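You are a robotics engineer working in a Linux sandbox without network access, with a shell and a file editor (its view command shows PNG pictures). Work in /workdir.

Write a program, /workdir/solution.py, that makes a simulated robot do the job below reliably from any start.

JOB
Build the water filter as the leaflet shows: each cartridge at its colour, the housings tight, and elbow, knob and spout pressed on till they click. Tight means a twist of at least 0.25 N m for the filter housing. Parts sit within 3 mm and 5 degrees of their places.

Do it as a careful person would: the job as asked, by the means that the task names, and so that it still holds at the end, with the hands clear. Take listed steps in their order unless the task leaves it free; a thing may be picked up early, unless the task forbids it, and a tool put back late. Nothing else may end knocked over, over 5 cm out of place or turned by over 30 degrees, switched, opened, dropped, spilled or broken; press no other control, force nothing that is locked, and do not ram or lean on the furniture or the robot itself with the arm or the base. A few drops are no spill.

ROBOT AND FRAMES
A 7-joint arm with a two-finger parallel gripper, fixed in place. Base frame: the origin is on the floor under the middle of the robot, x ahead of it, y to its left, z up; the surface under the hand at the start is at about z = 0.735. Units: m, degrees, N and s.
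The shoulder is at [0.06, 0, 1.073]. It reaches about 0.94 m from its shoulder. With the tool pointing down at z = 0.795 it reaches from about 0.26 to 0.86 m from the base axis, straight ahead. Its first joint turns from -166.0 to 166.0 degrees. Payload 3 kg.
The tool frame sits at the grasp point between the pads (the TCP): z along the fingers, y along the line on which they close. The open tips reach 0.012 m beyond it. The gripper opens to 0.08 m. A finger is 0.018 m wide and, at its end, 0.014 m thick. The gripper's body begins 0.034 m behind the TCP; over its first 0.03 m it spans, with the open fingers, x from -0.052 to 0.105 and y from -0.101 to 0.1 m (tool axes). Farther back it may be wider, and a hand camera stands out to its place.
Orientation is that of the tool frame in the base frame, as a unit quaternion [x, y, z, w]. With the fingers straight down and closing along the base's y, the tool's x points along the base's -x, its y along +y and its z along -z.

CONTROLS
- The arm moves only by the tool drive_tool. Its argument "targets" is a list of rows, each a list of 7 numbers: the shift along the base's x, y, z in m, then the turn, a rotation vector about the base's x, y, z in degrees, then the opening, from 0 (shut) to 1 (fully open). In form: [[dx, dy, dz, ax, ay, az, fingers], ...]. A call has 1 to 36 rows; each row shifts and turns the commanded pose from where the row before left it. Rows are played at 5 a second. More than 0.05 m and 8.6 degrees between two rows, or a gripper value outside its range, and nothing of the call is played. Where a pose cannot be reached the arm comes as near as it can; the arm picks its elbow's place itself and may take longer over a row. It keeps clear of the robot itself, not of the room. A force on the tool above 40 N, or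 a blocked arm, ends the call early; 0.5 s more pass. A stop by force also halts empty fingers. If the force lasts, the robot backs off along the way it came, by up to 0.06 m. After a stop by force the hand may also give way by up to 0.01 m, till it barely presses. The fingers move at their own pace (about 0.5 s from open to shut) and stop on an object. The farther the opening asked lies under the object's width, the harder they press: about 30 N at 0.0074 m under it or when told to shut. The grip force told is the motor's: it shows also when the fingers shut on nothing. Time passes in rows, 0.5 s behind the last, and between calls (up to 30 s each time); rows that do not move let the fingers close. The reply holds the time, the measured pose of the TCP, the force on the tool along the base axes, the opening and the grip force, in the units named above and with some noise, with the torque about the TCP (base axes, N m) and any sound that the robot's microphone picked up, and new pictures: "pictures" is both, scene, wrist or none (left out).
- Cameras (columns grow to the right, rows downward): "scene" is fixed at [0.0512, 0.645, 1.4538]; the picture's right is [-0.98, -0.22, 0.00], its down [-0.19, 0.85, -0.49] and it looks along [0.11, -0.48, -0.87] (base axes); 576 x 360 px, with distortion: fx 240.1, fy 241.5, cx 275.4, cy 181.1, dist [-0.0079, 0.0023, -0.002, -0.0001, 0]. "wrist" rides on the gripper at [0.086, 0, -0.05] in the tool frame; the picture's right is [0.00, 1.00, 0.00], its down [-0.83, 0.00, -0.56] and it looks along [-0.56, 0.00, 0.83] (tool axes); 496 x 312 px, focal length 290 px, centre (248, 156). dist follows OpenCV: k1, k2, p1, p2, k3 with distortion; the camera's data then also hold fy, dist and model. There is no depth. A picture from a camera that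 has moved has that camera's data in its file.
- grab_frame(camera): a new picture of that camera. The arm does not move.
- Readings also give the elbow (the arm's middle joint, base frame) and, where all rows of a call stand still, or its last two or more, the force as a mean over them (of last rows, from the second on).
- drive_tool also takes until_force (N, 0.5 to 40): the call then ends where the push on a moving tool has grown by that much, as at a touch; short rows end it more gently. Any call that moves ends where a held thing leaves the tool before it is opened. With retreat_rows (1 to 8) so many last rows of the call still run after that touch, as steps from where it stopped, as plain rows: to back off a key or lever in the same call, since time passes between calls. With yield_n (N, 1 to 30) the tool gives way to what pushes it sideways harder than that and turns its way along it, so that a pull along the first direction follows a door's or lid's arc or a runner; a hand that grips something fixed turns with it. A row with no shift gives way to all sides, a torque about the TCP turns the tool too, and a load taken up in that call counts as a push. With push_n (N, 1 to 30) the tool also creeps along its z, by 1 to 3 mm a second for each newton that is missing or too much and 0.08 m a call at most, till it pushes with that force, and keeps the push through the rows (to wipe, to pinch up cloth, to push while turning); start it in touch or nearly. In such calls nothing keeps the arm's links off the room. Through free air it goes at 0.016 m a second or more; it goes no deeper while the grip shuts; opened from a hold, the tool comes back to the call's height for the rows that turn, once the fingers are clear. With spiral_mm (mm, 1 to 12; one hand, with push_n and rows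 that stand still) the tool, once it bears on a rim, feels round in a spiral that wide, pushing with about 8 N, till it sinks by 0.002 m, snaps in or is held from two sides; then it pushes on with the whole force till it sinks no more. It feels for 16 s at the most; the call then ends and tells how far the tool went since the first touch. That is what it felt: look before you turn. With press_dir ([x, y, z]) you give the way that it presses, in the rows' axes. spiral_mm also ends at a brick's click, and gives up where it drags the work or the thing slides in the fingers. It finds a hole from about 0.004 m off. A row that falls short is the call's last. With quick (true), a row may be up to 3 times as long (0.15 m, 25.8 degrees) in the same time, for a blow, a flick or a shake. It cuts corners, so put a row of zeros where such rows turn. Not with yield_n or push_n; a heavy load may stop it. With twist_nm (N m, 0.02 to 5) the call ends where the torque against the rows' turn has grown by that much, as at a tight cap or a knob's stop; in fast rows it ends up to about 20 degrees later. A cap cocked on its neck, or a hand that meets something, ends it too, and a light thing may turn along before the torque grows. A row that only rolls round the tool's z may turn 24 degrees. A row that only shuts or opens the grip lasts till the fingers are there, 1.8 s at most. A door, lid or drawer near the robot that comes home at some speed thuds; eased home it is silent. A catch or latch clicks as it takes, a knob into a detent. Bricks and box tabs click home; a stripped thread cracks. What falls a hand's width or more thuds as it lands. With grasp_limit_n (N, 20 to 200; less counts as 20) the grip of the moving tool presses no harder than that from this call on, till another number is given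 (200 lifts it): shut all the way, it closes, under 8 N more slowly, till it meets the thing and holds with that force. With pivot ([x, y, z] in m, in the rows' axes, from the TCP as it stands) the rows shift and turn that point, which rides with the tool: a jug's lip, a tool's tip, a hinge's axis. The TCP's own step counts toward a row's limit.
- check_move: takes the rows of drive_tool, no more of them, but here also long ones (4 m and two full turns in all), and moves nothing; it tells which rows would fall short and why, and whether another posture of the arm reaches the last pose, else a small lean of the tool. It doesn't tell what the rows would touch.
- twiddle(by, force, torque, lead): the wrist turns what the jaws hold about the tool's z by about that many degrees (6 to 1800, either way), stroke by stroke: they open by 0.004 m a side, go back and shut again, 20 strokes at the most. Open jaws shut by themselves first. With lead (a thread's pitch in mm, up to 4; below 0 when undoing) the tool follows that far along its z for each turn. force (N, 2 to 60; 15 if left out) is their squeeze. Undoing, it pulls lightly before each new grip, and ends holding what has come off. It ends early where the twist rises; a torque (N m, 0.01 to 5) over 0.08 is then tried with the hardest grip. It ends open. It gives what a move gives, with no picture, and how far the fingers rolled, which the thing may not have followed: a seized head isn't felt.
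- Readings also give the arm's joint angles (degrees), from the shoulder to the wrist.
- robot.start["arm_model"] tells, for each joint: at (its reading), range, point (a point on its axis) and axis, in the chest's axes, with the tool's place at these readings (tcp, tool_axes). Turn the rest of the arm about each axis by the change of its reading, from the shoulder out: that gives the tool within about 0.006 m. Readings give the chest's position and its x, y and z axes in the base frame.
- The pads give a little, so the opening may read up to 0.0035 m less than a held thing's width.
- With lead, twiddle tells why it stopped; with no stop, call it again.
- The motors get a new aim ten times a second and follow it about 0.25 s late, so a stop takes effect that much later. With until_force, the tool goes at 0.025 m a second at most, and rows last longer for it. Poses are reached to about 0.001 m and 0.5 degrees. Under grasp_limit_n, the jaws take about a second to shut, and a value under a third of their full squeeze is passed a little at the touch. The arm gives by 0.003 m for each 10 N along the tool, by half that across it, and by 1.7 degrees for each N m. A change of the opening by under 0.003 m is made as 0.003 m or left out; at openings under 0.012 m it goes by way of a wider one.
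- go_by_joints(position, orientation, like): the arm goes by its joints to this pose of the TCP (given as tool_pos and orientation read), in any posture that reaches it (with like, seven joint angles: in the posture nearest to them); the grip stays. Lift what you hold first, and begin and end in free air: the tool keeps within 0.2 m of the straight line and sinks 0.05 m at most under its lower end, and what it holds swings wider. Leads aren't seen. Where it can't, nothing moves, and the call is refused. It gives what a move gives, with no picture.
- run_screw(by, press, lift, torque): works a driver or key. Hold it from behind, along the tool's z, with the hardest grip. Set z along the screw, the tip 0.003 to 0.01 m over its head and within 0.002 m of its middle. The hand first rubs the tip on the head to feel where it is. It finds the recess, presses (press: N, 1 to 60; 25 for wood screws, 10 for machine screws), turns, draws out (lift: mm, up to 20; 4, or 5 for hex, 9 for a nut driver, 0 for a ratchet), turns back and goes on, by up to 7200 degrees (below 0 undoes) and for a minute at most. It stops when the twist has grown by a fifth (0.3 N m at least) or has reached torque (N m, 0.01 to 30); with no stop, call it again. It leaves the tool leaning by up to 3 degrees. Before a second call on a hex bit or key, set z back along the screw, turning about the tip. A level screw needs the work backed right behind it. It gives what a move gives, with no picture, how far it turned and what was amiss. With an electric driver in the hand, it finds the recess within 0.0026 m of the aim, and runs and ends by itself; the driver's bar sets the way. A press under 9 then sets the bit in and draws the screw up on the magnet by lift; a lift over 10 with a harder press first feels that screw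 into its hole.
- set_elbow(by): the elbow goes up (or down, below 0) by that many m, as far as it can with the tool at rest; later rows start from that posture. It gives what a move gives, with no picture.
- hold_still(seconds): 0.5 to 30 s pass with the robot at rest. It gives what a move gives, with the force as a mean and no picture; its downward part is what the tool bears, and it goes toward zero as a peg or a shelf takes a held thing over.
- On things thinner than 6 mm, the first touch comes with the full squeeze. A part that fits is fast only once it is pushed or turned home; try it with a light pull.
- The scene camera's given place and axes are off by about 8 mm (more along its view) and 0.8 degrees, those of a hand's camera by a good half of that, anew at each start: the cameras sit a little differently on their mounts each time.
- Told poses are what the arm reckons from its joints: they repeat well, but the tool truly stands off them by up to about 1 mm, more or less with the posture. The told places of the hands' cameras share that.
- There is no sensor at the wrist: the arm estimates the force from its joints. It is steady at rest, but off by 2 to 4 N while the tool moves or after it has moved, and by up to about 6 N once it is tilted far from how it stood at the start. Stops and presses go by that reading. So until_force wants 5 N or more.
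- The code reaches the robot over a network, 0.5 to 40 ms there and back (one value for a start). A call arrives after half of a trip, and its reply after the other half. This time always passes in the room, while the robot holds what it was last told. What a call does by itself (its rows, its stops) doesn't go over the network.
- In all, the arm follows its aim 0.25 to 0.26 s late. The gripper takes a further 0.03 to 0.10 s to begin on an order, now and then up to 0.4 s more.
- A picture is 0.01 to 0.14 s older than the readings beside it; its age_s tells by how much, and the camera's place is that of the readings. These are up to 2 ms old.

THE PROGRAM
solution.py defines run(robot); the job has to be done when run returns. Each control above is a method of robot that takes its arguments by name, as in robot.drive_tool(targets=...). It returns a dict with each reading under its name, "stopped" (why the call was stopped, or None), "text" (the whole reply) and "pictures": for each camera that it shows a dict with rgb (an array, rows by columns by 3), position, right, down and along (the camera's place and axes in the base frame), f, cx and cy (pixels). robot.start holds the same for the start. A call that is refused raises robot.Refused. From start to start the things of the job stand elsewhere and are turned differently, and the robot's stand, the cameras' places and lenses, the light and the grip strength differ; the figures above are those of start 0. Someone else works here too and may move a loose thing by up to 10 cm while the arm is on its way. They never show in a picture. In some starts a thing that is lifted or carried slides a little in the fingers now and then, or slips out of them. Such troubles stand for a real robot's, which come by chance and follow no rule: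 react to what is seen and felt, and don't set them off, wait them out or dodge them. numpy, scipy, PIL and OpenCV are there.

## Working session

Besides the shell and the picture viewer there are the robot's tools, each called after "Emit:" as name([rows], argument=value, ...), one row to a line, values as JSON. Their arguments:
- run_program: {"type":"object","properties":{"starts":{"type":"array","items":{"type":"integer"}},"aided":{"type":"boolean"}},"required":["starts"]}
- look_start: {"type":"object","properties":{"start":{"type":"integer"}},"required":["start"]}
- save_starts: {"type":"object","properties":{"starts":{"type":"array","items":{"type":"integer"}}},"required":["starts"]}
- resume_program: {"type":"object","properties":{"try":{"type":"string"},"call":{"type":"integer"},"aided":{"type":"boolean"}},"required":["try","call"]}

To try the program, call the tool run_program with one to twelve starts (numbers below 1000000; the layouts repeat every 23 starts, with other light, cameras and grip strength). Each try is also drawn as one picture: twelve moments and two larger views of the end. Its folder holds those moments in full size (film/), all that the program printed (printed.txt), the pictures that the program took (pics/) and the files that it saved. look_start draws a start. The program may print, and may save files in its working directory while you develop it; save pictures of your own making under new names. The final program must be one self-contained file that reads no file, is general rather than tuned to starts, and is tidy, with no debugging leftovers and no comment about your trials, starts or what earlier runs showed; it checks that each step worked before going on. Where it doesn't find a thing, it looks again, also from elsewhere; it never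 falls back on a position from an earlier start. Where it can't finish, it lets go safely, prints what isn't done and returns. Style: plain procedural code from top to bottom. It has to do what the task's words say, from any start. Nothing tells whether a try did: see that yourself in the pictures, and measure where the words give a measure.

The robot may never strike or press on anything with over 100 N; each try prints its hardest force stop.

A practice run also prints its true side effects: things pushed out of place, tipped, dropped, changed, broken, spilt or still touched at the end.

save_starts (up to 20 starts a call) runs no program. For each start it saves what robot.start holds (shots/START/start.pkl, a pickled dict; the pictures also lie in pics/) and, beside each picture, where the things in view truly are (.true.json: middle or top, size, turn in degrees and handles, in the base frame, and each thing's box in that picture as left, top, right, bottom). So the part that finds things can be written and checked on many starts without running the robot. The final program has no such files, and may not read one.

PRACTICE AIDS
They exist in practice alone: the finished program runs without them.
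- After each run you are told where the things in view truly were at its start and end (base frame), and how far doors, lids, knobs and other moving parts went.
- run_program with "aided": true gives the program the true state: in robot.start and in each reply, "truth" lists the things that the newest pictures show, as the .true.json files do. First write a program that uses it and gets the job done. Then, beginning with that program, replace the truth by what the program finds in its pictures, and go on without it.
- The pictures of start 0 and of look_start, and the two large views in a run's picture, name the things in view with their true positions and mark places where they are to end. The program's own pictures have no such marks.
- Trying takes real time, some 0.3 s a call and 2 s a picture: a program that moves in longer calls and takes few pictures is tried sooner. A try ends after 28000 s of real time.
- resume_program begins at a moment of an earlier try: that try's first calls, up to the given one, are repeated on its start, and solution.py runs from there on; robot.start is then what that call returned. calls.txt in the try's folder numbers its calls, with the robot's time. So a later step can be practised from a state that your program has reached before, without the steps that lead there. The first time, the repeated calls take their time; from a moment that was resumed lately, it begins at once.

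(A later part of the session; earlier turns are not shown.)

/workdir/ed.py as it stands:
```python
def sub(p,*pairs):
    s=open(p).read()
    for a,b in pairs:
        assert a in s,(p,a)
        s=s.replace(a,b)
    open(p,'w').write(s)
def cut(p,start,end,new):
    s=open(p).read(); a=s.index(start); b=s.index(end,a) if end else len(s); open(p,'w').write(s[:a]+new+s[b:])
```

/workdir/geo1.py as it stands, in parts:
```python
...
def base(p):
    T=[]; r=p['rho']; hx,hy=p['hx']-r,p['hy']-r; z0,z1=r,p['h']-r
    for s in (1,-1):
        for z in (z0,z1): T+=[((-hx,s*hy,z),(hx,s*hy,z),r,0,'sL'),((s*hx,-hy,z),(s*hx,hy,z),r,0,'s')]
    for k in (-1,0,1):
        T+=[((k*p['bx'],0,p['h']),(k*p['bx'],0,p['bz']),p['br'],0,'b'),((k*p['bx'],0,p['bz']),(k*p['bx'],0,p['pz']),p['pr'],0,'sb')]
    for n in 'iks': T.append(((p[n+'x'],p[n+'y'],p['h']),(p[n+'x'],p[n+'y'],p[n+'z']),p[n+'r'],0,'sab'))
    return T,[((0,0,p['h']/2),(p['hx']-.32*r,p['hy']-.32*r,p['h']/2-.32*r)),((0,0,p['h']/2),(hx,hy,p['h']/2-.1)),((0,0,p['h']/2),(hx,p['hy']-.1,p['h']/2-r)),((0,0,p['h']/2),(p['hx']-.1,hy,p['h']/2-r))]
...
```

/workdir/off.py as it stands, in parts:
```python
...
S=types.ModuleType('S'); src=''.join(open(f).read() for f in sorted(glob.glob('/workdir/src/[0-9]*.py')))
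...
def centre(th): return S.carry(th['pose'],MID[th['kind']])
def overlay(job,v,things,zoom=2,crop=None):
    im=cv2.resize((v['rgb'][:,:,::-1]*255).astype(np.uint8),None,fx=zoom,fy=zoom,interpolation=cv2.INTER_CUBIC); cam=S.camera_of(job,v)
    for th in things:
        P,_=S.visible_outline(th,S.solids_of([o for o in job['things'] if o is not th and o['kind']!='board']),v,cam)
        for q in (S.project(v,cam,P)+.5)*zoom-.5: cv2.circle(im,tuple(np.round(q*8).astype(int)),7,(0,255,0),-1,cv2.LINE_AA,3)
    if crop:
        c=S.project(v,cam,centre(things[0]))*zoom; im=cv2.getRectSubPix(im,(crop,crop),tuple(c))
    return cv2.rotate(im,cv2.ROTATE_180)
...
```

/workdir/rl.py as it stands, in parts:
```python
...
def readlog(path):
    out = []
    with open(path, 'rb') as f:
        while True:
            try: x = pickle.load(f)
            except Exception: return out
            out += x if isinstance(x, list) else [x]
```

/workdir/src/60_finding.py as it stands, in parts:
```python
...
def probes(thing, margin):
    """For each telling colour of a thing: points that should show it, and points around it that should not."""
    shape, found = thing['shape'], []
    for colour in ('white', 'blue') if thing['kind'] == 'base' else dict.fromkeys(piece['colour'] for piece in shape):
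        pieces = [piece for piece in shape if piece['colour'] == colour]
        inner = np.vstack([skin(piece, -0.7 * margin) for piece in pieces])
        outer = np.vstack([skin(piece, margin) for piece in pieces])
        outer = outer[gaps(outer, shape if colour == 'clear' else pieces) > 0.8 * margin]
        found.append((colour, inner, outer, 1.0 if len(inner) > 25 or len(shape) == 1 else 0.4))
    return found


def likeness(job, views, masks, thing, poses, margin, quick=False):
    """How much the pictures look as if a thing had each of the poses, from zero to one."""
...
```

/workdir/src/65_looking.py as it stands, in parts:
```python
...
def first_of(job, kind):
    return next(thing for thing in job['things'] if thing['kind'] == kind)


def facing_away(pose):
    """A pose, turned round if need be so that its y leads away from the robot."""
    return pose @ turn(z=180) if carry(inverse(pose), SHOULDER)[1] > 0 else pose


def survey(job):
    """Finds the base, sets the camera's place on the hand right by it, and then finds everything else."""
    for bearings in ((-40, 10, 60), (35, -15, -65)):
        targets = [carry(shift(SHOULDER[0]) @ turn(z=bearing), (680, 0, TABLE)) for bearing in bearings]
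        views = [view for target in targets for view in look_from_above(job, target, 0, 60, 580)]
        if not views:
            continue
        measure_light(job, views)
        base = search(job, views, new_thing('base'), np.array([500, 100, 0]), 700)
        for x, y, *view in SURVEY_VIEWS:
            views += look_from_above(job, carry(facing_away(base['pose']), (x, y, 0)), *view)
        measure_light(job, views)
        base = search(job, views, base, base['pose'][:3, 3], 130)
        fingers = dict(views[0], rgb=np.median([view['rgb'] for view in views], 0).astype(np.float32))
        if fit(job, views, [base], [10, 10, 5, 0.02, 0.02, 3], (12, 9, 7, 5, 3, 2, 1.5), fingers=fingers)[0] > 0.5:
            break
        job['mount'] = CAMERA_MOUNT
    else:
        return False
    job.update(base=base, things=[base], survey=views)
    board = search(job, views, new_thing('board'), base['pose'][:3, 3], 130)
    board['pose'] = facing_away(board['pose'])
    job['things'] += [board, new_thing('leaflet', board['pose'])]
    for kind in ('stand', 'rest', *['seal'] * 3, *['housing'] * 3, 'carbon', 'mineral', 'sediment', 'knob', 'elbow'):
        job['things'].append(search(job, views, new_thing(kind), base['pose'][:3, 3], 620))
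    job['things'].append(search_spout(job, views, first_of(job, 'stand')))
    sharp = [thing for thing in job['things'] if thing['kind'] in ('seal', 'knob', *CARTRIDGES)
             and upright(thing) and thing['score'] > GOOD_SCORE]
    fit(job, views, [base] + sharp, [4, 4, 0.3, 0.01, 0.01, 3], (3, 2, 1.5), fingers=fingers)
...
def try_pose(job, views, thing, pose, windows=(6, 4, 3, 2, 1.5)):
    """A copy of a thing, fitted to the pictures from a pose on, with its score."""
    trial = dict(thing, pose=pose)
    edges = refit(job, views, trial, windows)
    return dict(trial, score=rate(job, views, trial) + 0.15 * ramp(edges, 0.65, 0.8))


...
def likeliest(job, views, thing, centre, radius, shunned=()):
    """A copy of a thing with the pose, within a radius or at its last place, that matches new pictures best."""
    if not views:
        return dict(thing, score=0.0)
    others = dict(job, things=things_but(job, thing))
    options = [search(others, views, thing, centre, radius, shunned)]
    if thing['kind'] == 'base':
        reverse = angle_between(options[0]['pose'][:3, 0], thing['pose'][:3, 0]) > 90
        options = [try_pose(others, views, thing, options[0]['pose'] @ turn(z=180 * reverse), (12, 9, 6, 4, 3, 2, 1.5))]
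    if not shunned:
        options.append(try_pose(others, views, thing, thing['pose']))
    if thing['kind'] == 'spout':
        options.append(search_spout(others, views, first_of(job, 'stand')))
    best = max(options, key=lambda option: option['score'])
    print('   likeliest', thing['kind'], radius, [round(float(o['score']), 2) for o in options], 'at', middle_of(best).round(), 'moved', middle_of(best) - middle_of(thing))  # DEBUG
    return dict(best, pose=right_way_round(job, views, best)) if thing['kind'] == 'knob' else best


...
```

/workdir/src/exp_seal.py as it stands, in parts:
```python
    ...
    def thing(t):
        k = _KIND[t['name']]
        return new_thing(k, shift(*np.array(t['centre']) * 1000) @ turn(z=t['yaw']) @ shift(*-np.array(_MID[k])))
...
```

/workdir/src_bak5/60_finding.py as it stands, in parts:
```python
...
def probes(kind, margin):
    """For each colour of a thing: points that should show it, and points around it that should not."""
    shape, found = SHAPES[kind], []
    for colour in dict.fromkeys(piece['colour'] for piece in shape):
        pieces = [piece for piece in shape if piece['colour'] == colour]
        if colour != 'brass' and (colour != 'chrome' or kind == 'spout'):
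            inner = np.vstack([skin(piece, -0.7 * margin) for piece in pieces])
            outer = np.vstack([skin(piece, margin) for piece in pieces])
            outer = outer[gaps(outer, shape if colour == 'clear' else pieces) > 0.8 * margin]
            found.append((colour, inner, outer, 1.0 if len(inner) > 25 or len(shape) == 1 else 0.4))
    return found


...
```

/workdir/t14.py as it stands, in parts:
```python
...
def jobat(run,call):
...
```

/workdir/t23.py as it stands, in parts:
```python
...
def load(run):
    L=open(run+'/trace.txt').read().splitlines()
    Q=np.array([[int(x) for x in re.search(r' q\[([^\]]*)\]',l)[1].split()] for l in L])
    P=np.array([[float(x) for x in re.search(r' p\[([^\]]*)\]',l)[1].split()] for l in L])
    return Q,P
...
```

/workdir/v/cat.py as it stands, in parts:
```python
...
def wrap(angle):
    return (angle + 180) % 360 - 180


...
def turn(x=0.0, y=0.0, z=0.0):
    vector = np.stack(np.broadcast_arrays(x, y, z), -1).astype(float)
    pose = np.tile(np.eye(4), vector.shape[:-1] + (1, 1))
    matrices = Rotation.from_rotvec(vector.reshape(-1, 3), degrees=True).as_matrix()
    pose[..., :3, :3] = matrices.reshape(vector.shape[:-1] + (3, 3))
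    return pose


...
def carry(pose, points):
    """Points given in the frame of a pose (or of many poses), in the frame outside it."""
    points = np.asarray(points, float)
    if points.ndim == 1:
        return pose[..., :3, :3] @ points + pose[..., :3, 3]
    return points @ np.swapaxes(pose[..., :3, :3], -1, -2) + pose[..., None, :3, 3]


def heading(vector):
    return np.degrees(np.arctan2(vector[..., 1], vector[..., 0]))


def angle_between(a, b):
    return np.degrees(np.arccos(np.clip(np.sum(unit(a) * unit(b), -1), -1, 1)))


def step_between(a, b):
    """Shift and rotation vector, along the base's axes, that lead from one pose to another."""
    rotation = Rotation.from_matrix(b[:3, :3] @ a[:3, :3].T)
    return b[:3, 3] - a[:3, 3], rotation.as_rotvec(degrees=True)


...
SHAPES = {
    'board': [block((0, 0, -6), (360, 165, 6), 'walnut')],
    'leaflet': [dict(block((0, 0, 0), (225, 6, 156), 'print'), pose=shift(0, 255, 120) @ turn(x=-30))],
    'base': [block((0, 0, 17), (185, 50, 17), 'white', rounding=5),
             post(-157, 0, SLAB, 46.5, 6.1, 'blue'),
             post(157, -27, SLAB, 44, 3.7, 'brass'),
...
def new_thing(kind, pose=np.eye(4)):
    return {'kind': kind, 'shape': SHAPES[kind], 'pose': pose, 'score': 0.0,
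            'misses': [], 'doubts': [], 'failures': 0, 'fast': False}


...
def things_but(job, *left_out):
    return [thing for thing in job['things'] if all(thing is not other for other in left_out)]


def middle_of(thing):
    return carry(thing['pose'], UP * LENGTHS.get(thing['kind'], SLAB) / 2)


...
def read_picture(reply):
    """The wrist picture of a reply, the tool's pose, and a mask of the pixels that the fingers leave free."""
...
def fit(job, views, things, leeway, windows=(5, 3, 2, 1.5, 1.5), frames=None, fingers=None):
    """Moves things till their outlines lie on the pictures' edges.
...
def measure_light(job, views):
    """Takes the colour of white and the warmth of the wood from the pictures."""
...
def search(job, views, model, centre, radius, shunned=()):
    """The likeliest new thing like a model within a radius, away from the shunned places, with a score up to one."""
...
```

View /workdir/v/a.png

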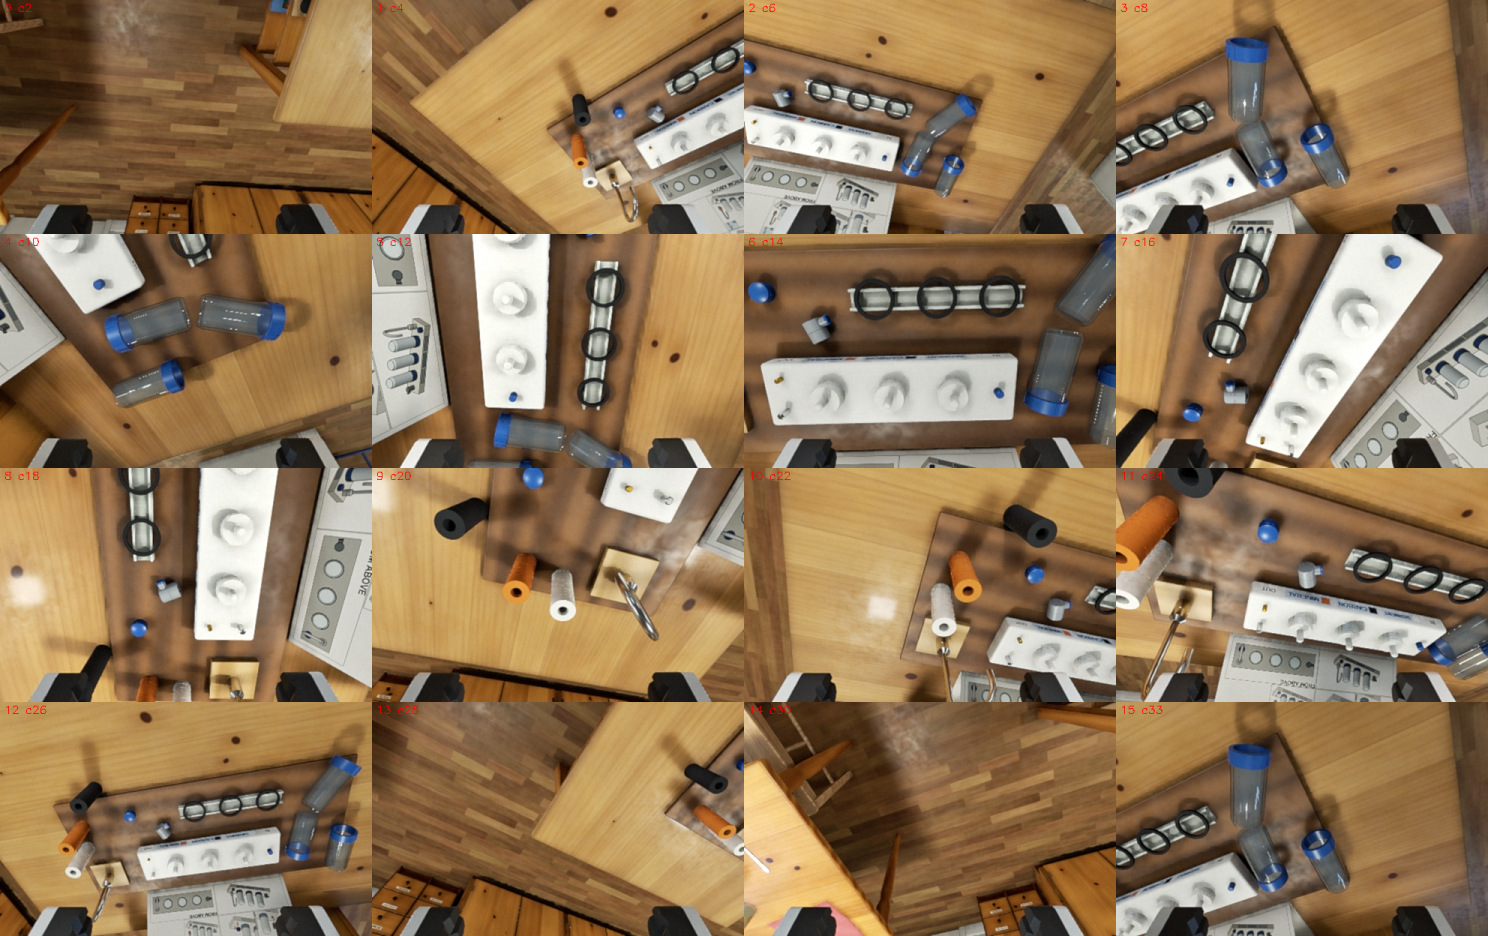

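```bash
cd /workdir; cat > t41.py <<'E'
from t14 import *
run='runs/'+sys.argv[1]; L=readlog(run+'/log.pkl')
for a in (0,12):
    V=[S.read_picture(dict(l,gripper_width=l['width'])) for l in L[a:a+12]]
    job=dict(mount=S.CAMERA_MOUNT,things=[],held=None)
    S.measure_light(job,V[:3]); base=S.search(job,V[:3],S.new_thing('base'),np.array([500,100,0]),700); print(base['pose'][:3,3],S.heading(base['pose'][:3,0]),base['score'])
    S.measure_light(job,V); base=S.search(job,V,base,base['pose'][:3,3],130); print(base['pose'][:3,3],S.heading(base['pose'][:3,0]),base['score'])
    fingers=dict(V[0],rgb=np.median([v['rgb'] for v in V],0).astype(np.float32))
    e=S.fit(job,V,[base],[10,10,5,0.02,0.02,3],(12,9,7,5,3,2,1.5),fingers=fingers)
    print(e,base['pose'][:3,3],S.heading(base['pose'][:3,0]),*S.step_between(S.CAMERA_MOUNT,job['mount']))
    if a==0: ims=[overlay(job,V[k],[base],1.5) for k in (5,6,7,8)]
cv2.imwrite('v/a.png',np.vstack([np.hstack(ims[:2]),np.hstack(ims[2:4])]))
E
python t41.py 046_start130
```

```text
[661.   499.24 747.  ] -45.401604888282264 0.30966906951932305
[632.09 547.44 747.  ] -42.460919663726706 0.1108350763941025
[np.float64(0.3807860262008734)] [632.75 537.74 765.2 ] -45.07383960950914 [ -5.17 -19.55 -18.97] [-1.22 -0.   -0.71]
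[657.32 500.72 747.  ] -44.75975008979416 0.3252134499933272
[665.4  509.18 747.  ] -38.05411508135724 0.1185071595230435
[np.float64(0.3815789473684211)] [663.12 510.34 743.6 ] -37.56924030686665 [ 1.79  0.57 11.67] [-0.31 -0.29 -0.15]
```

View /workdir/v/a.png

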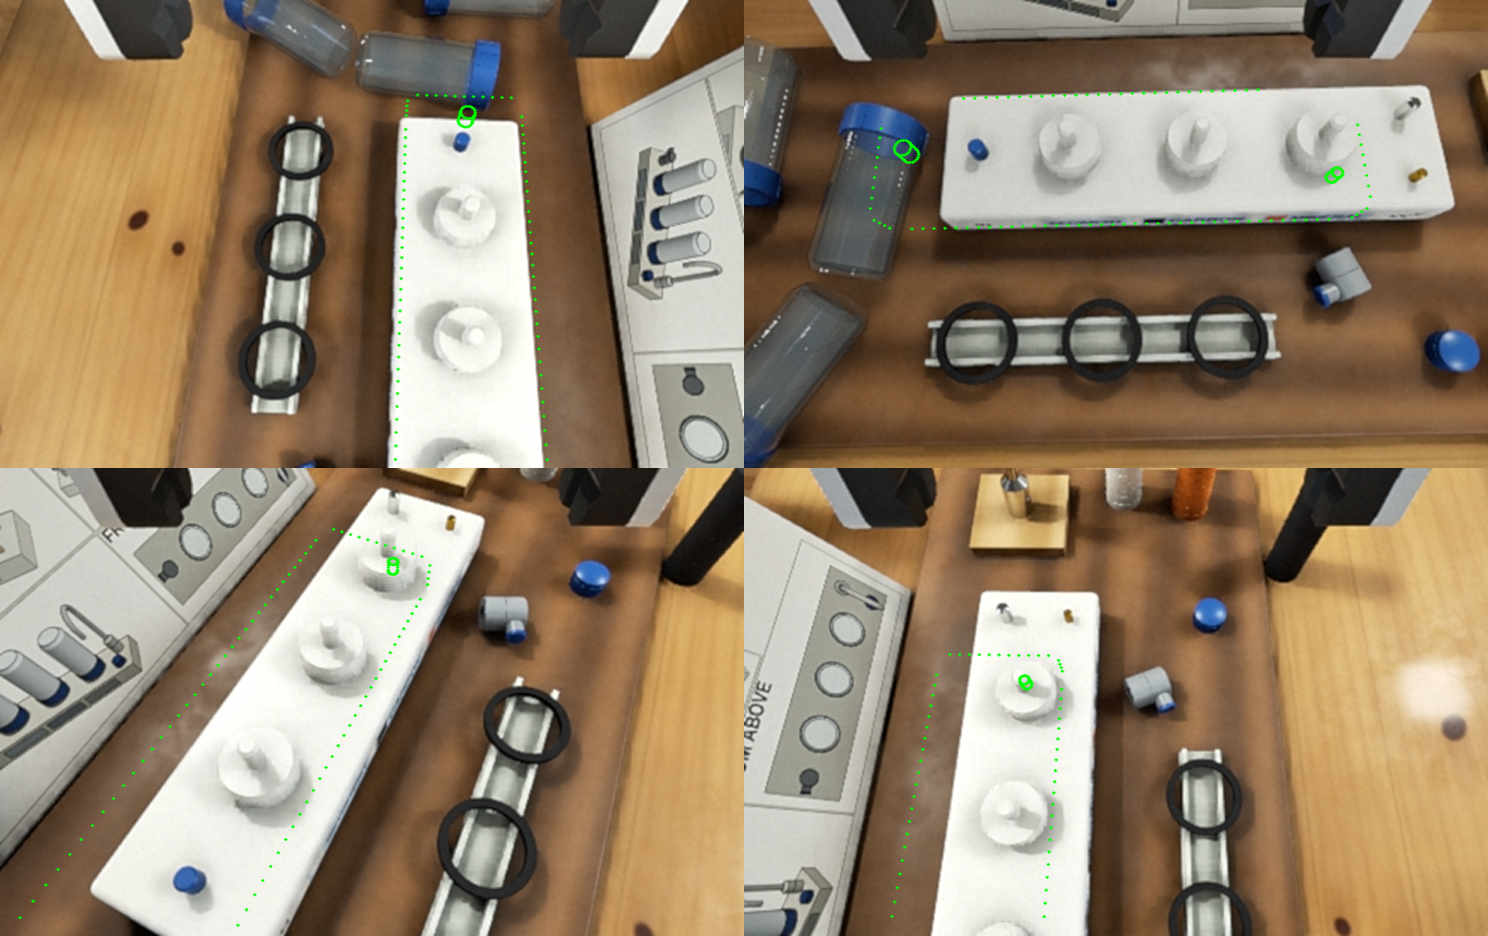

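```bash
cd /workdir; cp src/65_looking.py v/65_old.py; PYTHONPATH=. python - <<'E'
from ed import sub
sub('src/60_finding.py',
('''    for colour in ('white', 'blue') if thing['kind'] == 'base' else dict.fromkeys(piece['colour'] for piece in shape):
        pieces = [piece for piece in shape if piece['colour'] == colour]
''','''    for colour in dict.fromkeys(piece['colour'] for piece in shape):
        if thing['kind'] == 'base' and colour not in ('white', 'blue'):
            continue
        pieces = [piece for piece in shape if piece['colour'] == colour]
'''))
sub('src/65_looking.py',
('''def survey(job):
    """Finds the base, sets the camera's place on the hand right by it, and then finds everything else."""
    for bearings''','''def survey(job):
    """Finds the base, sets the camera's place on the hand right by it, and then finds everything else."""
    slab = dict(new_thing('base'), shape=SHAPES['base'][:1])
    for bearings'''),
("base = search(job, views, new_thing('base'), np.array([500, 100, 0]), 700)","slab = search(job, views, slab, np.array([500, 100, 0]), 700)"),
("carry(facing_away(base['pose']), (x, y, 0)), *view)","carry(facing_away(slab['pose']), (x, y, 0)), *view)"),
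("base = search(job, views, base, base['pose'][:3, 3], 130)","slab = search(job, views, slab, slab['pose'][:3, 3], 130)"),
("if fit(job, views, [base], [10, 10, 5","if fit(job, views, [slab], [10, 10, 5"),
('''    job.update(base=base, things=[base], survey=views)
''','''    base, ways = new_thing('base'), slab['pose'] @ turn(z=[0, 180])
    base['pose'] = ways[np.argmax(likeness(job, views, [view['free'] for view in views], base, ways, 4))]
    job.update(base=base, things=[base], survey=views)
'''))
E
grep -n "'survey'" src/*.py | head; nproc; cat > t42.py <<'E'
from t14 import *
from multiprocessing import Pool
def first(run,n=12):
    L=[]
    with open(run+'/log.pkl','rb') as f:
        for _ in range(n): L.append(pickle.load(f))
    return L
def one(run):
    try: L=first(run)
    except Exception: return None
    if L[0]['call']>5: return None
    V=[S.read_picture(dict(l,gripper_width=l['width'])) for l in L]; T=[t for l in L for t in l['truth'] if t['name']=='filter base']
    if not T: return None
    t=T[-1]; out=[run[5:]]
    for new in (0,1):
        job=dict(mount=S.CAMERA_MOUNT,things=[],held=None); [v.pop('colours',0) for v in V]
        m=dict(S.new_thing('base'),shape=S.SHAPES['base'][:1]) if new else S.new_thing('base')
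        S.measure_light(job,V[:3]); base=S.search(job,V[:3],m,np.array([500,100,0]),700); d0=np.hypot(*(base['pose'][:2,3]-np.array(t['centre'][:2])*1000))
        S.measure_light(job,V); base=S.search(job,V,base,base['pose'][:3,3],130); d1=np.hypot(*(base['pose'][:2,3]-np.array(t['centre'][:2])*1000))
        fingers=dict(V[0],rgb=np.median([v['rgb'] for v in V],0).astype(np.float32))
        e=S.fit(job,V,[base],[10,10,5,0.02,0.02,3],(12,9,7,5,3,2,1.5),fingers=fingers)[0]
        full=S.new_thing('base'); ways=base['pose']@S.turn(z=[0,180]); lk=S.likeness(job,V,[v['free'] for v in V],full,ways,4); full['pose']=ways[np.argmax(lk)]
        if new: S.fit(job,V,[full],[4,4,0.3,0.01,0.01,3],(3,2,1.5),fingers=fingers)
        out.append([d0,d1,e,*(centre(full)-np.array(t['centre'])*1000),S.wrap(S.heading(full['pose'][:3,0])-t['yaw']),abs(lk[0]-lk[1]),*np.r_[S.step_between(S.CAMERA_MOUNT,job['mount'])]])
    return out
if __name__=='__main__':
    runs=sorted(r for r in glob.glob('runs/0*') if r[5:8]>='032' and os.path.exists(r+'/log.pkl'))
    with Pool(os.cpu_count()) as p: R=[r for r in p.map(one,runs,1) if r]
    pickle.dump(R,open('v/t42.pkl','wb')); A=np.array([r[1:] for r in R]); print(A.shape)
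    for k in (0,1): print('median',np.median(A[:,k],0)); print('min',A[:,k].min(0)); print('max',A[:,k].max(0))
    print('diff',np.percentile(np.abs(A[:,1]-A[:,0]),[50,95],0))
    for r,a in zip(R,A):
        if a[:,0].max()>30 or a[:,1].max()>15 or a[:,2].min()<.6 or np.abs(a[:,3:7]).max()>2.5 or a[1,7]<.08: print(r[0]); print(a)
E
time OMP_NUM_THREADS=1 OPENBLAS_NUM_THREADS=1 python t42.py
```

```text
src/70_planning.py:132:    masks = [view['free'] for view in job['survey']]
src/70_planning.py:133:    wood = belief(job, job['survey'], masks, 'pine', around).min(1)
src/dev.py:53:    _pickle.dump({k:v for k,v in job.items() if k not in ('robot','reply','survey')},open(f'job{SPY.n}.pkl','wb'))
2
(72, 2, 14)
median [ 5.87  3.33  0.93 -0.01  0.07  0.71  0.    0.19  0.33  0.07 -1.15  0.03  0.06 -0.11]
min [  0.4    0.2    0.31 -18.25  -1.46 -13.52  -0.48   0.01  -7.49 -19.55 -18.97  -1.22  -0.8   -0.71]
max [336.53 335.29   0.95 135.2  314.52  18.2  105.88   0.2    9.84   5.87  11.5    0.6    0.75   0.46]
median [ 5.85  3.35  0.96 -0.04  0.02  0.82  0.    0.19  0.33  0.08 -1.    0.06  0.08 -0.11]
min [  0.34   0.19   0.87  -1.86  -1.46  -0.7   -0.49   0.17  -7.48  -5.52 -12.37  -0.62  -0.81  -0.69]
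max [15.75 12.83  1.    1.68  1.18  2.19  0.5   0.2   9.86  5.87 12.84  0.6   0.74  0.58]
diff [[0.26 0.33 0.03 0.01 0.01 0.1  0.   0.   0.01 0.   0.   0.   0.01 0.  ]
 [3.84 2.82 0.08 0.04 0.05 0.28 0.01 0.   0.03 0.01 0.03 0.   0.02 0.  ]]
035_start43
[[336.53 335.29   0.31 135.2  314.52 -13.52 105.88   0.02  -1.32  -5.92  11.5   -0.19  -0.37   0.  ]
 [ 15.75  12.83   0.99  -0.11   0.61   1.52   0.39   0.18  -5.96  -1.56  12.84   0.3    0.51   0.58]]
046_start128
[[62.29  2.16  0.93  0.71 -0.39  1.55  0.02  0.17  0.27 -1.82  0.01  0.26 -0.12 -0.01]
 [ 1.9   2.62  0.95  0.69 -0.42  1.68  0.02  0.17  0.28 -1.82  0.02  0.26 -0.13 -0.01]]
046_start130
[[ 10.86  55.75   0.38 -18.25  42.74  18.2   -0.07   0.01  -5.17 -19.55 -18.97  -1.22  -0.    -0.71]
 [ 11.17   6.11   0.97  -1.    -0.34   0.65  -0.01   0.18  -1.2    0.08   7.42  -0.34   0.4   -0.18]]
real	2m1.781s
user	3m55.963s
sys	0m3.451s
```

```bash
cd /workdir; sed -i 's/(12, 9, 7, 5, 3, 2, 1.5), fingers=fingers)\[0\] > 0.5:/(12, 9, 7, 5, 3, 2, 1.5), fingers=fingers)[0] > 0.6:/' src/65_looking.py; cat src/exp_survey.py; cat > t43.py <<'E'
from t14 import *
import re
from multiprocessing import Pool
S.print=lambda *a:0
def one(run):
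    try: L=readlog(run+'/log.pkl')
    except Exception: return []
    calls=sorted(int(re.findall(r'job(\d+)',f)[0]) for f in glob.glob(run+'/job*.pkl')); out=[]
    if not calls: return []
    groups=[]
    for k,l in enumerate(L[12:],12):
        T=[t for t in l['truth'] if t['name']=='filter base']
        if not T: continue
        p=l['pictures']['wrist']; d=np.array(T[0]['centre'])*1000-[0,0,19]-np.array(p['position'])*1000; a=np.array(p['along'])
        if np.linalg.norm(np.cross(d,a))<9 and 310<d@a<510 and l['width']>0.012:
            if groups and groups[-1][-1]==k-1: groups[-1].append(k)
            else: groups.append([k])
    for g in [g[:3] for g in groups if len(g)>=3][:3]:
        c=[c for c in calls if c<=L[g[0]]['call']]
        if not c: continue
        try: job=jobat(run[5:],c[-1])
        except Exception: continue
        base=job['base']=S.first_of(job,'base'); V=[S.read_picture(dict(L[k],gripper_width=L[k]['width'])) for k in g]
        t=[t for t in L[g[-1]]['truth'] if t['name']=='filter base'][0]; others=dict(job,things=S.things_but(job,base)); row=[run[5:],L[g[0]]['call'],len(base['shape'])]
        for m in (base,dict(base,shape=base['shape'][:1])):
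            f=S.search(others,V,m,S.middle_of(base)+[20,-25,0],60)
            rev=S.angle_between(f['pose'][:3,0],base['pose'][:3,0])>90
            o=S.try_pose(others,V,base,f['pose']@S.turn(z=180*rev),(12,9,6,4,3,2,1.5))
            row+=[round(float(o['score']),2),round(np.hypot(*(o['pose'][:2,3]-np.array(t['centre'][:2])*1000)),1)]
        out.append(row)
    return out
if __name__=='__main__':
    runs=sorted(r for r in glob.glob('runs/0*') if r[5:8]>='038' and os.path.exists(r+'/log.pkl'))
    with Pool(2) as p: R=sum(p.map(one,runs,1),[])
    print(len(R),[sum(r[k]>3 for r in R) for k in (4,6)])
    for r in R:
        if max(r[4],r[6])>3 or min(r[3],r[5])<.2: print(*r)
E
time OMP_NUM_THREADS=1 OPENBLAS_NUM_THREADS=1 python t43.py
```

```text
def obstacles(job): return [(shift(700,0,735), (3000,3000,200))]
def held_points(job): return np.zeros((0,3))
def lost_hold(job): return False
def viewpoints(target, yaw, pitch, distance):
    bearing = heading(target - SHOULDER)
    tools = turn(z=bearing + yaw) @ turn(y=pitch - CAMERA_PITCH) @ DOWN
    along = carry(tools, [-np.cos(np.radians(CAMERA_PITCH)), 0, np.sin(np.radians(CAMERA_PITCH))])
    tools[..., :3, 3] = target - np.asarray(distance)[..., None] * along - carry(tools, CAMERA_PLACE)
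    return tools
def look(job, target, yaw, pitch, distance):
    Y,P,D = grid(np.arange(-90,181,15), np.arange(35,91,5), distance*np.array([.85,1,1.15,1.3]))
    tools = viewpoints(target,Y,P,D)
    ok = (strain(tools)<0.8)&(tools[:,2,3]>970)
    cost = np.abs(Y-yaw)/30+np.abs(P-pitch)/15+np.abs(D/distance-1)*3+1000*~ok
    k=np.argmin(cost); good=travel(job,tools[k])
    r=job['robot'].grab_frame(camera='wrist')
    a=posture(tool_pose(job))
    print(good,Y[k],P[k],D[k],job['reply']['joint angles'],'model',np.round([a['swing'],a['bend'],a['roll'],a['spare']]),a['elbow'].round(),job['reply']['elbow'])
    return r
def run(robot):
    job=dict(robot=robot,reply=robot.start,opening=80.,held=None,sounds='')
    T={t['name']:t for t in robot.start['truth']}
    for b in (-40,10,60):
        r=look(job,carry(shift(60)@turn(z=b),[680,0,735]),0,60,580)
        T.update({t['name']:t for t in r['truth']})
    t=T['filter base']; yaw=t['yaw']
    c=np.array(t['centre'])*1000
    if np.cos(np.radians(yaw+90-heading(c)))<0: yaw+=180
    B=shift(c[0],c[1],747)@turn(z=yaw)
    for x,y,yaw,pitch,d in ((-330,-60,-45,60,400),(-330,-60,45,60,400),(-100,-80,90,70,380),(-60,-60,0,80,350),(0,-40,-60,55,330),(100,-80,-75,70,380),(340,-80,-45,60,400),(340,-80,45,60,400),(100,-60,30,45,380)):
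        look(job,carry(B,[x,y,0]),yaw,pitch,d)
75 [np.int64(30), np.int64(1)]
038_start53 213 14 0.12 31.9 0.52 0.5
038_start53 629 25 0.05 27.2 0.34 0.3
038_start59 424 19 0.09 14.3 0.41 0.3
038_start61 335 16 0.14 14.2 0.54 2.0
039_start65 324 16 0.16 26.7 0.48 0.9
039_start67 256 16 0.06 27.5 0.44 0.6
039_start67 458 22 0.04 81.5 0.35 0.7
039_start73 451 22 0.04 61.1 0.33 0.7
039_start73 595 25 0.02 65.0 0.31 0.4
041_start113 446 22 0.04 62.3 0.34 0.5
041_start114 376 19 0.06 15.6 0.36 0.4
041_start118 409 19 0.11 4.6 0.36 0.3
041_start119 560 25 0.05 46.6 0.32 0.2
041_start122 256 16 0.11 18.5 0.5 1.0
041_start122 577 25 0.02 52.6 0.28 0.6
046_start124 709 29 0.03 83.4 0.3 0.9
046_start124 730 29 0.04 45.5 0.32 0.7
046_start125 717 29 0.03 51.7 0.32 1.3
046_start125 772 29 0.02 50.9 0.3 1.1
046_start127 667 29 0.03 85.1 0.3 0.2
046_start128 718 29 0.03 84.9 0.04 31.9
046_start128 740 29 0.04 58.7 0.29 0.3
046_start131 707 29 0.04 58.2 0.31 0.3
046_start132 354 19 0.11 10.7 0.42 0.4
046_start132 640 29 0.04 89.0 0.26 0.9
046_start132 662 29 0.03 41.0 0.36 1.0
046_start134 668 28 0.02 53.3 0.37 0.3
046_start134 726 28 0.04 45.3 0.38 0.3
046_start134 754 28 0.02 52.7 0.37 0.3
046_start135 617 28 0.03 58.0 0.31 0.6
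real	0m32.546s
user	1m1.014s
sys	0m2.131s
```

```bash
cd /workdir; PYTHONPATH=. python - <<'E'
from ed import sub
sub('src/65_looking.py',
('''    slab = dict(new_thing('base'), shape=SHAPES['base'][:1])
''','''    slab = bare(new_thing('base'))
'''),
('''def survey(job):''','''def bare(base):
    """The base's slab alone; it is found more surely than with the small things on it, but looks alike from both ends."""
    return dict(base, shape=base['shape'][:1])


def survey(job):'''),
('''    options = [search(others, views, thing, centre, radius, shunned)]
''','''    options = [search(others, views, bare(thing) if thing['kind'] == 'base' else thing, centre, radius, shunned)]
'''))
sub('src/65_looking.py',("it is found more surely than with the small things on it, but looks alike from both ends.","it is easier to find than with the things on it, but looks alike from both ends."))
E
for s in 125 128 129 134; do echo == $s; awk '/\(.spout., 157/{f=1} f' runs/046_start$s/out.txt | cut -c1-175 | head -42; done
```

```text
== 125
[678 p173] ('spout', 157, 24) at [801. 302. 847.] up0.99 err [-0.08  0.66 -0.36] yaw -1.9 tilt 7/7 w10 cost 0.1 tilt -10 h 162 yaw 90 direct
   still_there 0.47 0.12 [ 0.96 -0.43 -0.  ]
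   gripped 9.4 30.4
   [call 687 drive_tool stopped: FORCED in row 4: the held thing left the tool; the commanded pose is now the measured one] [0.7207, 0.3281, 0.9708] [13.5, 34.4, 14.6, 88.6, -
!! line_up: not got there spout 687
!! insert failed spout 687
!! dropped spout 687
Slipped out of the fingers: spout
   likeliest base 60 [0.03, 0.32] at [574. 483. 765.] moved [ 0.05  0.11 -0.  ]
   likeliest spout 60 [0.19, 0.03, 0.03] at [683. 373. 793.] moved [-59.41  14.75 -39.21]
   likeliest spout 60 [0.19, 0.14, 0.02] at [687. 373. 798.] moved [ 4.2  -0.32  5.63]
[707 p183] ('spout', 157, 24) at [687. 373. 798.] up0.35 err [ 5.14  5.54 -2.43] yaw -5.6 tilt 70/70 ROUGH w62 cost 8.0 tilt 84 h 84 yaw 81 stop [652.  12. 765.] up 0.35
   still_there 0.44 0.1 [-1.72  0.36 -0.  ]
   gripped 9.0 31.2
!! pick_up: bad grip spout 713 9.0
   likeliest base 60 [0.32, 0.32] at [573. 489. 765.] moved [-0.52  5.83 -0.  ]
   likeliest spout 60 [0.12, 0.07, 0.02] at [711. 358. 808.] moved [ 24.31 -15.41   9.62]
   likeliest stand 130 [0.59, 0.74] at [807. 310. 764.] moved [-0.31 -0.1   0.  ]
   likeliest spout 220 [0.11, 0.12, 0.02] at [691. 372. 795.] moved [ 3.67 -0.64 -3.61]
   likeliest spout 60 [0.14, 0.09, 0.01] at [720. 363. 804.] moved [29.56 -9.36  9.21]
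   likeliest stand 130 [0.46, 0.59] at [808. 310. 764.] moved [0.67 0.24 0.  ]
   likeliest spout 450 [0.19, 0.03] at [702. 370. 794.] moved [11.49 -2.52 -0.35]
   likeliest spout 60 [0.25, 0.17, 0.01] at [694. 371. 799.] moved [-8.37  1.21  4.12]
[766 p209] ('spout', 157, 24) at [694. 371. 799.] up0.46 err [0.37 0.77 1.45] yaw -0.0 tilt 62/63 w10 cost 24.3 tilt 90 h 163 yaw 0 stop [503.  79. 751.] up -0.06
   still_there 0.53 0.06 [ 0.19 -1.12 -0.  ]
   likeliest base 60 [0.02, 0.32] at [573. 489. 765.] moved [-0.24  0.16 -0.  ]
   likeliest spout 60 [0.08, 0.21, 0.01] at [694. 371. 799.] moved [ 0.11  0.19 -0.01]
[783 p216] ('spout', 157, 24) at [694. 371. 799.] up0.46 err [0.59 0.41 1.51] yaw 0.2 tilt 63/63 w10 cost 24.0 tilt 90 h 163 yaw 0 stop [503.  79. 751.] up -0.06
   still_there 0.47 0.06 [ 0.55 -1.36 -0.  ]
   gripped 0.0 24.3
!! pick_up: bad grip spout 789 0.0
!! dropped spout 789
Slipped out of the fingers: spout
   likeliest base 60 [0.03, 0.32] at [573. 489. 765.] moved [ 0.   -0.16 -0.  ]
   likeliest spout 60 [0.22, 0.03, 0.03] at [702. 374. 786.] moved [  8.22   2.31 -80.7 ]
   likeliest spout 60 [0.25, 0.17, 0.02] at [698. 372. 795.] moved [-4.41 -1.16  8.35]
[809 p226] ('spout', 157, 24) at [698. 372. 795.] up0.41 err [0.17 0.64 1.92] yaw -0.5 tilt 66/66 NO PLAN
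   likeliest spout 60 [0.21, 0.25, 0.01] at [698. 373. 795.] moved [ 0.37  0.21 -0.14]
[815 p229] ('spout', 157, 24) at [698. 373. 795.] up0.41 err [0.57 0.71 1.82] yaw -0.3 tilt 66/66 NO PLAN
   likeliest spout 60 [0.26, 0.34, 0.02] at [698. 373. 795.] moved [-0.18 -0.09  0.23]
[821 p232] ('spout', 157, 24) at [698. 373. 795.] up0.41 err [0.51 0.61 1.97] yaw -0.3 tilt 66/66 NO PLAN
   likeliest spout 60 [0.19, 0.2, 0.01] at [698. 373. 794.] moved [ 0.29 -0.03 -0.57]
== 128
[705 p183] ('spout', 157, 24) at [906. 269. 848.] up0.99 err [0.42 0.3  0.75] yaw 0.1 tilt 6/6 w10 cost 0.7 tilt -20 h 162 yaw 90 direct
   still_there 0.67 0.21 [0.36 0.37 0.  ]
   gripped 9.2 27.0
   [call 714 drive_tool stopped: FORCED in row 6: the held thing left the tool; the commanded pose is now the measured one] [0.798, 0.3345, 0.9881] [24.0, 43.5, -1.1, 72.0, 11
!! line_up: not got there spout 714
!! insert failed spout 714
!! dropped spout 714
Slipped out of the fingers: spout
   likeliest base 60 [0.02, 0.3] at [687. 459. 766.] moved [ 0.2  -0.06 -0.  ]
   likeliest spout 60 [0.25, 0.01, 0.03] at [772. 286. 814.] moved [-49.75 -72.84 -54.06]
   likeliest spout 60 [0.28, 0.3, 0.01] at [772. 287. 813.] moved [ 0.05  0.43 -0.18]
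[735 p193] ('spout', 157, 24) at [772. 287. 813.] up0.24 err [ 0.05 -0.26  1.43] yaw -0.0 tilt 76/76 ROUGH w28 cost 3.7 tilt 61 h 85 yaw -270 stop [508. 170. 781.] up 0.24
   still_there 0.58 0.08 [ 0.14 -0.31 -0.  ]
   likeliest base 60 [0.03, 0.29] at [687. 459. 766.] moved [-0.14  0.09 -0.  ]
   likeliest spout 60 [0.09, 0.29, 0.01] at [773. 287. 813.] moved [ 0.08  0.37 -0.16]
[750 p200] ('spout', 157, 24) at [773. 287. 813.] up0.25 err [-0.01  0.09  1.3 ] yaw 0.0 tilt 76/76 ROUGH w28 cost 3.7 tilt 61 h 85 yaw -269 stop [508. 170. 780.] up 0.25
   still_there 0.55 0.08 [ 0.23 -0.39 -0.  ]
   gripped 9.2 26.9
   lower 34.6 [ 0.53 -0.44] [1.3, -0.5, 1.0] 
   measure_grip [0.22 0.3 ] gain 0.06 [-0.04 -0.11  0.09] [-0.02 -0.13  0.12] ERR [-1.7 -0.4  0.8] tilt 76/76
   lower 8.5 [ 0.35 -0.22] [0.6, 0.5, -1.6] 
   lower -0.7 [ 0.1  -0.03] [0.9, 0.2, -0.7] stopped in row 6: the force on the tool changed by as much as was asked; the commanded pose now lies on the row's line, as far alo
   likeliest spout 60 [0.32, 0.0, 0.0] at [593. 162. 746.] moved [ 25.49  48.62 -54.73]
   likeliest spout 60 [0.3, 0.29, 0.0] at [595. 161. 745.] moved [ 1.52 -0.7  -0.41]
[778 p209] ('spout', 157, 24) at [595. 161. 745.] up-0.06 err [ 2.6  -0.15  0.12] yaw -24.1 tilt 93/93 NO PLAN
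!! push spout 778 [564.89 117.81 759.63] [551.95 166.1  759.63]
   likeliest base 60 [0.03, 0.32] at [687. 459. 766.] moved [ 0.09 -0.11 -0.  ]
   likeliest spout 60 [0.33, 0.0, 0.0] at [594. 166. 746.] moved [ 12.14 -43.46   0.71]
   likeliest spout 60 [0.29, 0.3, 0.0] at [595. 166. 745.] moved [ 0.94 -0.47 -0.78]
[803 p218] ('spout', 157, 24) at [595. 166. 745.] up-0.06 err [ 1.58 -0.24 -0.28] yaw -23.2 tilt 93/93 NO PLAN
!! push spout 803 [572.84 205.29 763.64] [524.54 192.35 763.64]
   likeliest base 60 [0.03, 0.31] at [687. 459. 766.] moved [-0.03 -0.11 -0.  ]
   likeliest spout 60 [0.26, 0.02, 0.0] at [564. 167. 746.] moved [17.21 14.16  0.12]
[821 p224] ('spout', 157, 24) at [564. 167. 746.] up-0.06 err [1.74 0.33 0.38] yaw -24.6 tilt 93/93 NO PLAN
!! push spout 821 [524.74 126.33 759.89] [511.8  174.63 759.89]
   likeliest base 60 [0.03, 0.3] at [687. 459. 766.] moved [ 0.11  0.08 -0.  ]
   likeliest spout 60 [0.3, 0.0, 0.0] at [558. 183. 746.] moved [  6.92 -32.7   -0.04]
[840 p230] ('spout', 157, 24) at [558. 183. 746.] up-0.06 err [0.8  0.17 0.42] yaw -23.9 tilt 93/93 NO PLAN
!! push spout 840 [570.05 239.53 759.94] [526.75 214.53 759.94]
   likeliest base 60 [0.03, 0.32] at [687. 459. 766.] moved [-0.08  0.13 -0.  ]
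   likeliest spout 60 [0.25, 0.0, 0.0] at [559. 183. 746.] moved [44.1  24.34  0.04]
   likeliest spout 60 [0.3, 0.26, 0.0] at [557. 183. 745.] moved [-1.66  0.71 -0.48]
== 129
[588 p149] ('spout', 157, 24) at [946. 150. 846.] up0.99 err [-0.67 -0.93 -0.61] yaw -0.5 tilt 6/6 w10 cost 2.0 tilt -25 h 162 yaw 90 direct
   still_there 0.56 0.2 [1.07 0.71 0.  ]
   gripped 9.3 32.9
   [call 597 drive_tool stopped: FORCED in row 6: the held thing left the tool; the commanded pose is now the measured one] [0.838, 0.214, 0.9868] [1.6, 42.9, 16.5, 76.7, 4.4,
!! line_up: not got there spout 597
!! insert failed spout 597
!! dropped spout 597
Slipped out of the fingers: spout
   likeliest base 60 [0.31, 0.32] at [727. 340. 764.] moved [-0.25 -0.16 -0.  ]
   likeliest spout 60 [0.2, 0.01, 0.04] at [857. 134. 754.] moved [  -4.93 -104.8  -112.2 ]
   likeliest spout 60 [0.26, 0.25, 0.02] at [853. 135. 758.] moved [-4.75  0.58  3.86]
[619 p159] ('spout', 157, 24) at [853. 135. 758.] up-0.06 err [-3.31  1.01  0.37] yaw -24.1 tilt 93/93 NO PLAN
   likeliest spout 60 [0.27, 0.27, 0.03] at [852. 135. 758.] moved [-0.62  0.36  0.31]
[626 p162] ('spout', 157, 24) at [852. 135. 758.] up-0.06 err [-3.94  1.34  0.69] yaw -24.0 tilt 93/93 NO PLAN
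   likeliest spout 60 [0.27, 0.27, 0.02] at [852. 135. 758.] moved [ 0.29 -0.13 -0.06]
[633 p165] ('spout', 157, 24) at [852. 135. 758.] up-0.06 err [-3.61  1.32  0.63] yaw -24.2 tilt 93/93 NO PLAN
   likeliest spout 60 [0.25, 0.25, 0.02] at [853. 135. 758.] moved [ 0.9  -0.16  0.09]
[640 p168] ('spout', 157, 24) at [853. 135. 758.] up-0.06 err [-2.94  0.58  0.72] yaw -23.1 tilt 93/93 NO PLAN
!! GIVEN UP [('spout', 157, 24)] 640
Not done: spout
== 134
[812 p221] ('spout', 157, 24) at [940. 234. 847.] up0.99 err [ 0.42  0.31 -0.29] yaw 0.3 tilt 7/7 w10 cost 1.8 tilt -25 h 162 yaw 90 direct
   still_there 0.56 0.2 [0.9  0.56 0.  ]
   gripped 9.5 33.0
   [call 821 drive_tool stopped: FORCED in row 4: the held thing left the tool; the commanded pose is now the measured one] [0.8614, 0.2641, 0.9715] [14.5, 50.7, 3.2, 64.0, 16
!! line_up: not got there spout 821
!! insert failed spout 821
!! dropped spout 821
Slipped out of the fingers: spout
   likeliest base 60 [0.04, 0.35] at [721. 425. 765.] moved [ 0.16 -0.13 -0.  ]
   likeliest spout 60 [0.35, 0.01, 0.02] at [816. 271. 789.] moved [-71.6  -20.97 -43.1 ]
   likeliest spout 60 [0.34, 0.35, 0.04] at [816. 271. 789.] moved [-0.04  0.06 -0.07]
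[841 p231] ('spout', 157, 24) at [816. 271. 789.] up0.17 err [-0.05  0.79  1.62] yaw -0.4 tilt 80/80 NO PLAN
!! push spout 841 [769.04 304.33 801.41] [745.75 217.4  801.41]
   likeliest base 60 [0.05, 0.37] at [721. 425. 765.] moved [-0.2  -0.02 -0.  ]
   likeliest spout 60 [0.27, 0.01, 0.06] at [814. 252. 757.] moved [ 21.43  67.87 -31.71]
   likeliest spout 60 [0.31, 0.25, 0.01] at [815. 251. 758.] moved [ 0.5  -0.07  0.91]
[865 p240] ('spout', 157, 24) at [815. 251. 758.] up-0.06 err [-0.88  1.21 -0.01] yaw 35.7 tilt 93/93 NO PLAN
   likeliest spout 60 [0.32, 0.31, 0.03] at [814. 251. 757.] moved [-0.34 -0.37 -0.7 ]
[871 p243] ('spout', 157, 24) at [814. 251. 757.] up-0.06 err [-1.2   0.81 -0.06] yaw 23.0 tilt 93/93 NO PLAN
   likeliest spout 60 [0.3, 0.32, 0.01] at [815. 252. 756.] moved [ 0.72  0.45 -0.79]
[877 p246] ('spout', 157, 24) at [815. 252. 756.] up-0.06 err [-0.29  1.3  -0.85] yaw 23.4 tilt 93/93 NO PLAN
   likeliest spout 60 [0.3, 0.31, 0.02] at [814. 252. 756.] moved [-0.78  0.03 -0.  ]
[883 p249] ('spout', 157, 24) at [814. 252. 756.] up-0.06 err [-1.31  1.28 -0.85] yaw 22.9 tilt 93/93 NO PLAN
!! GIVEN UP [('spout', 157, 24)] 883
Not done: spout
```

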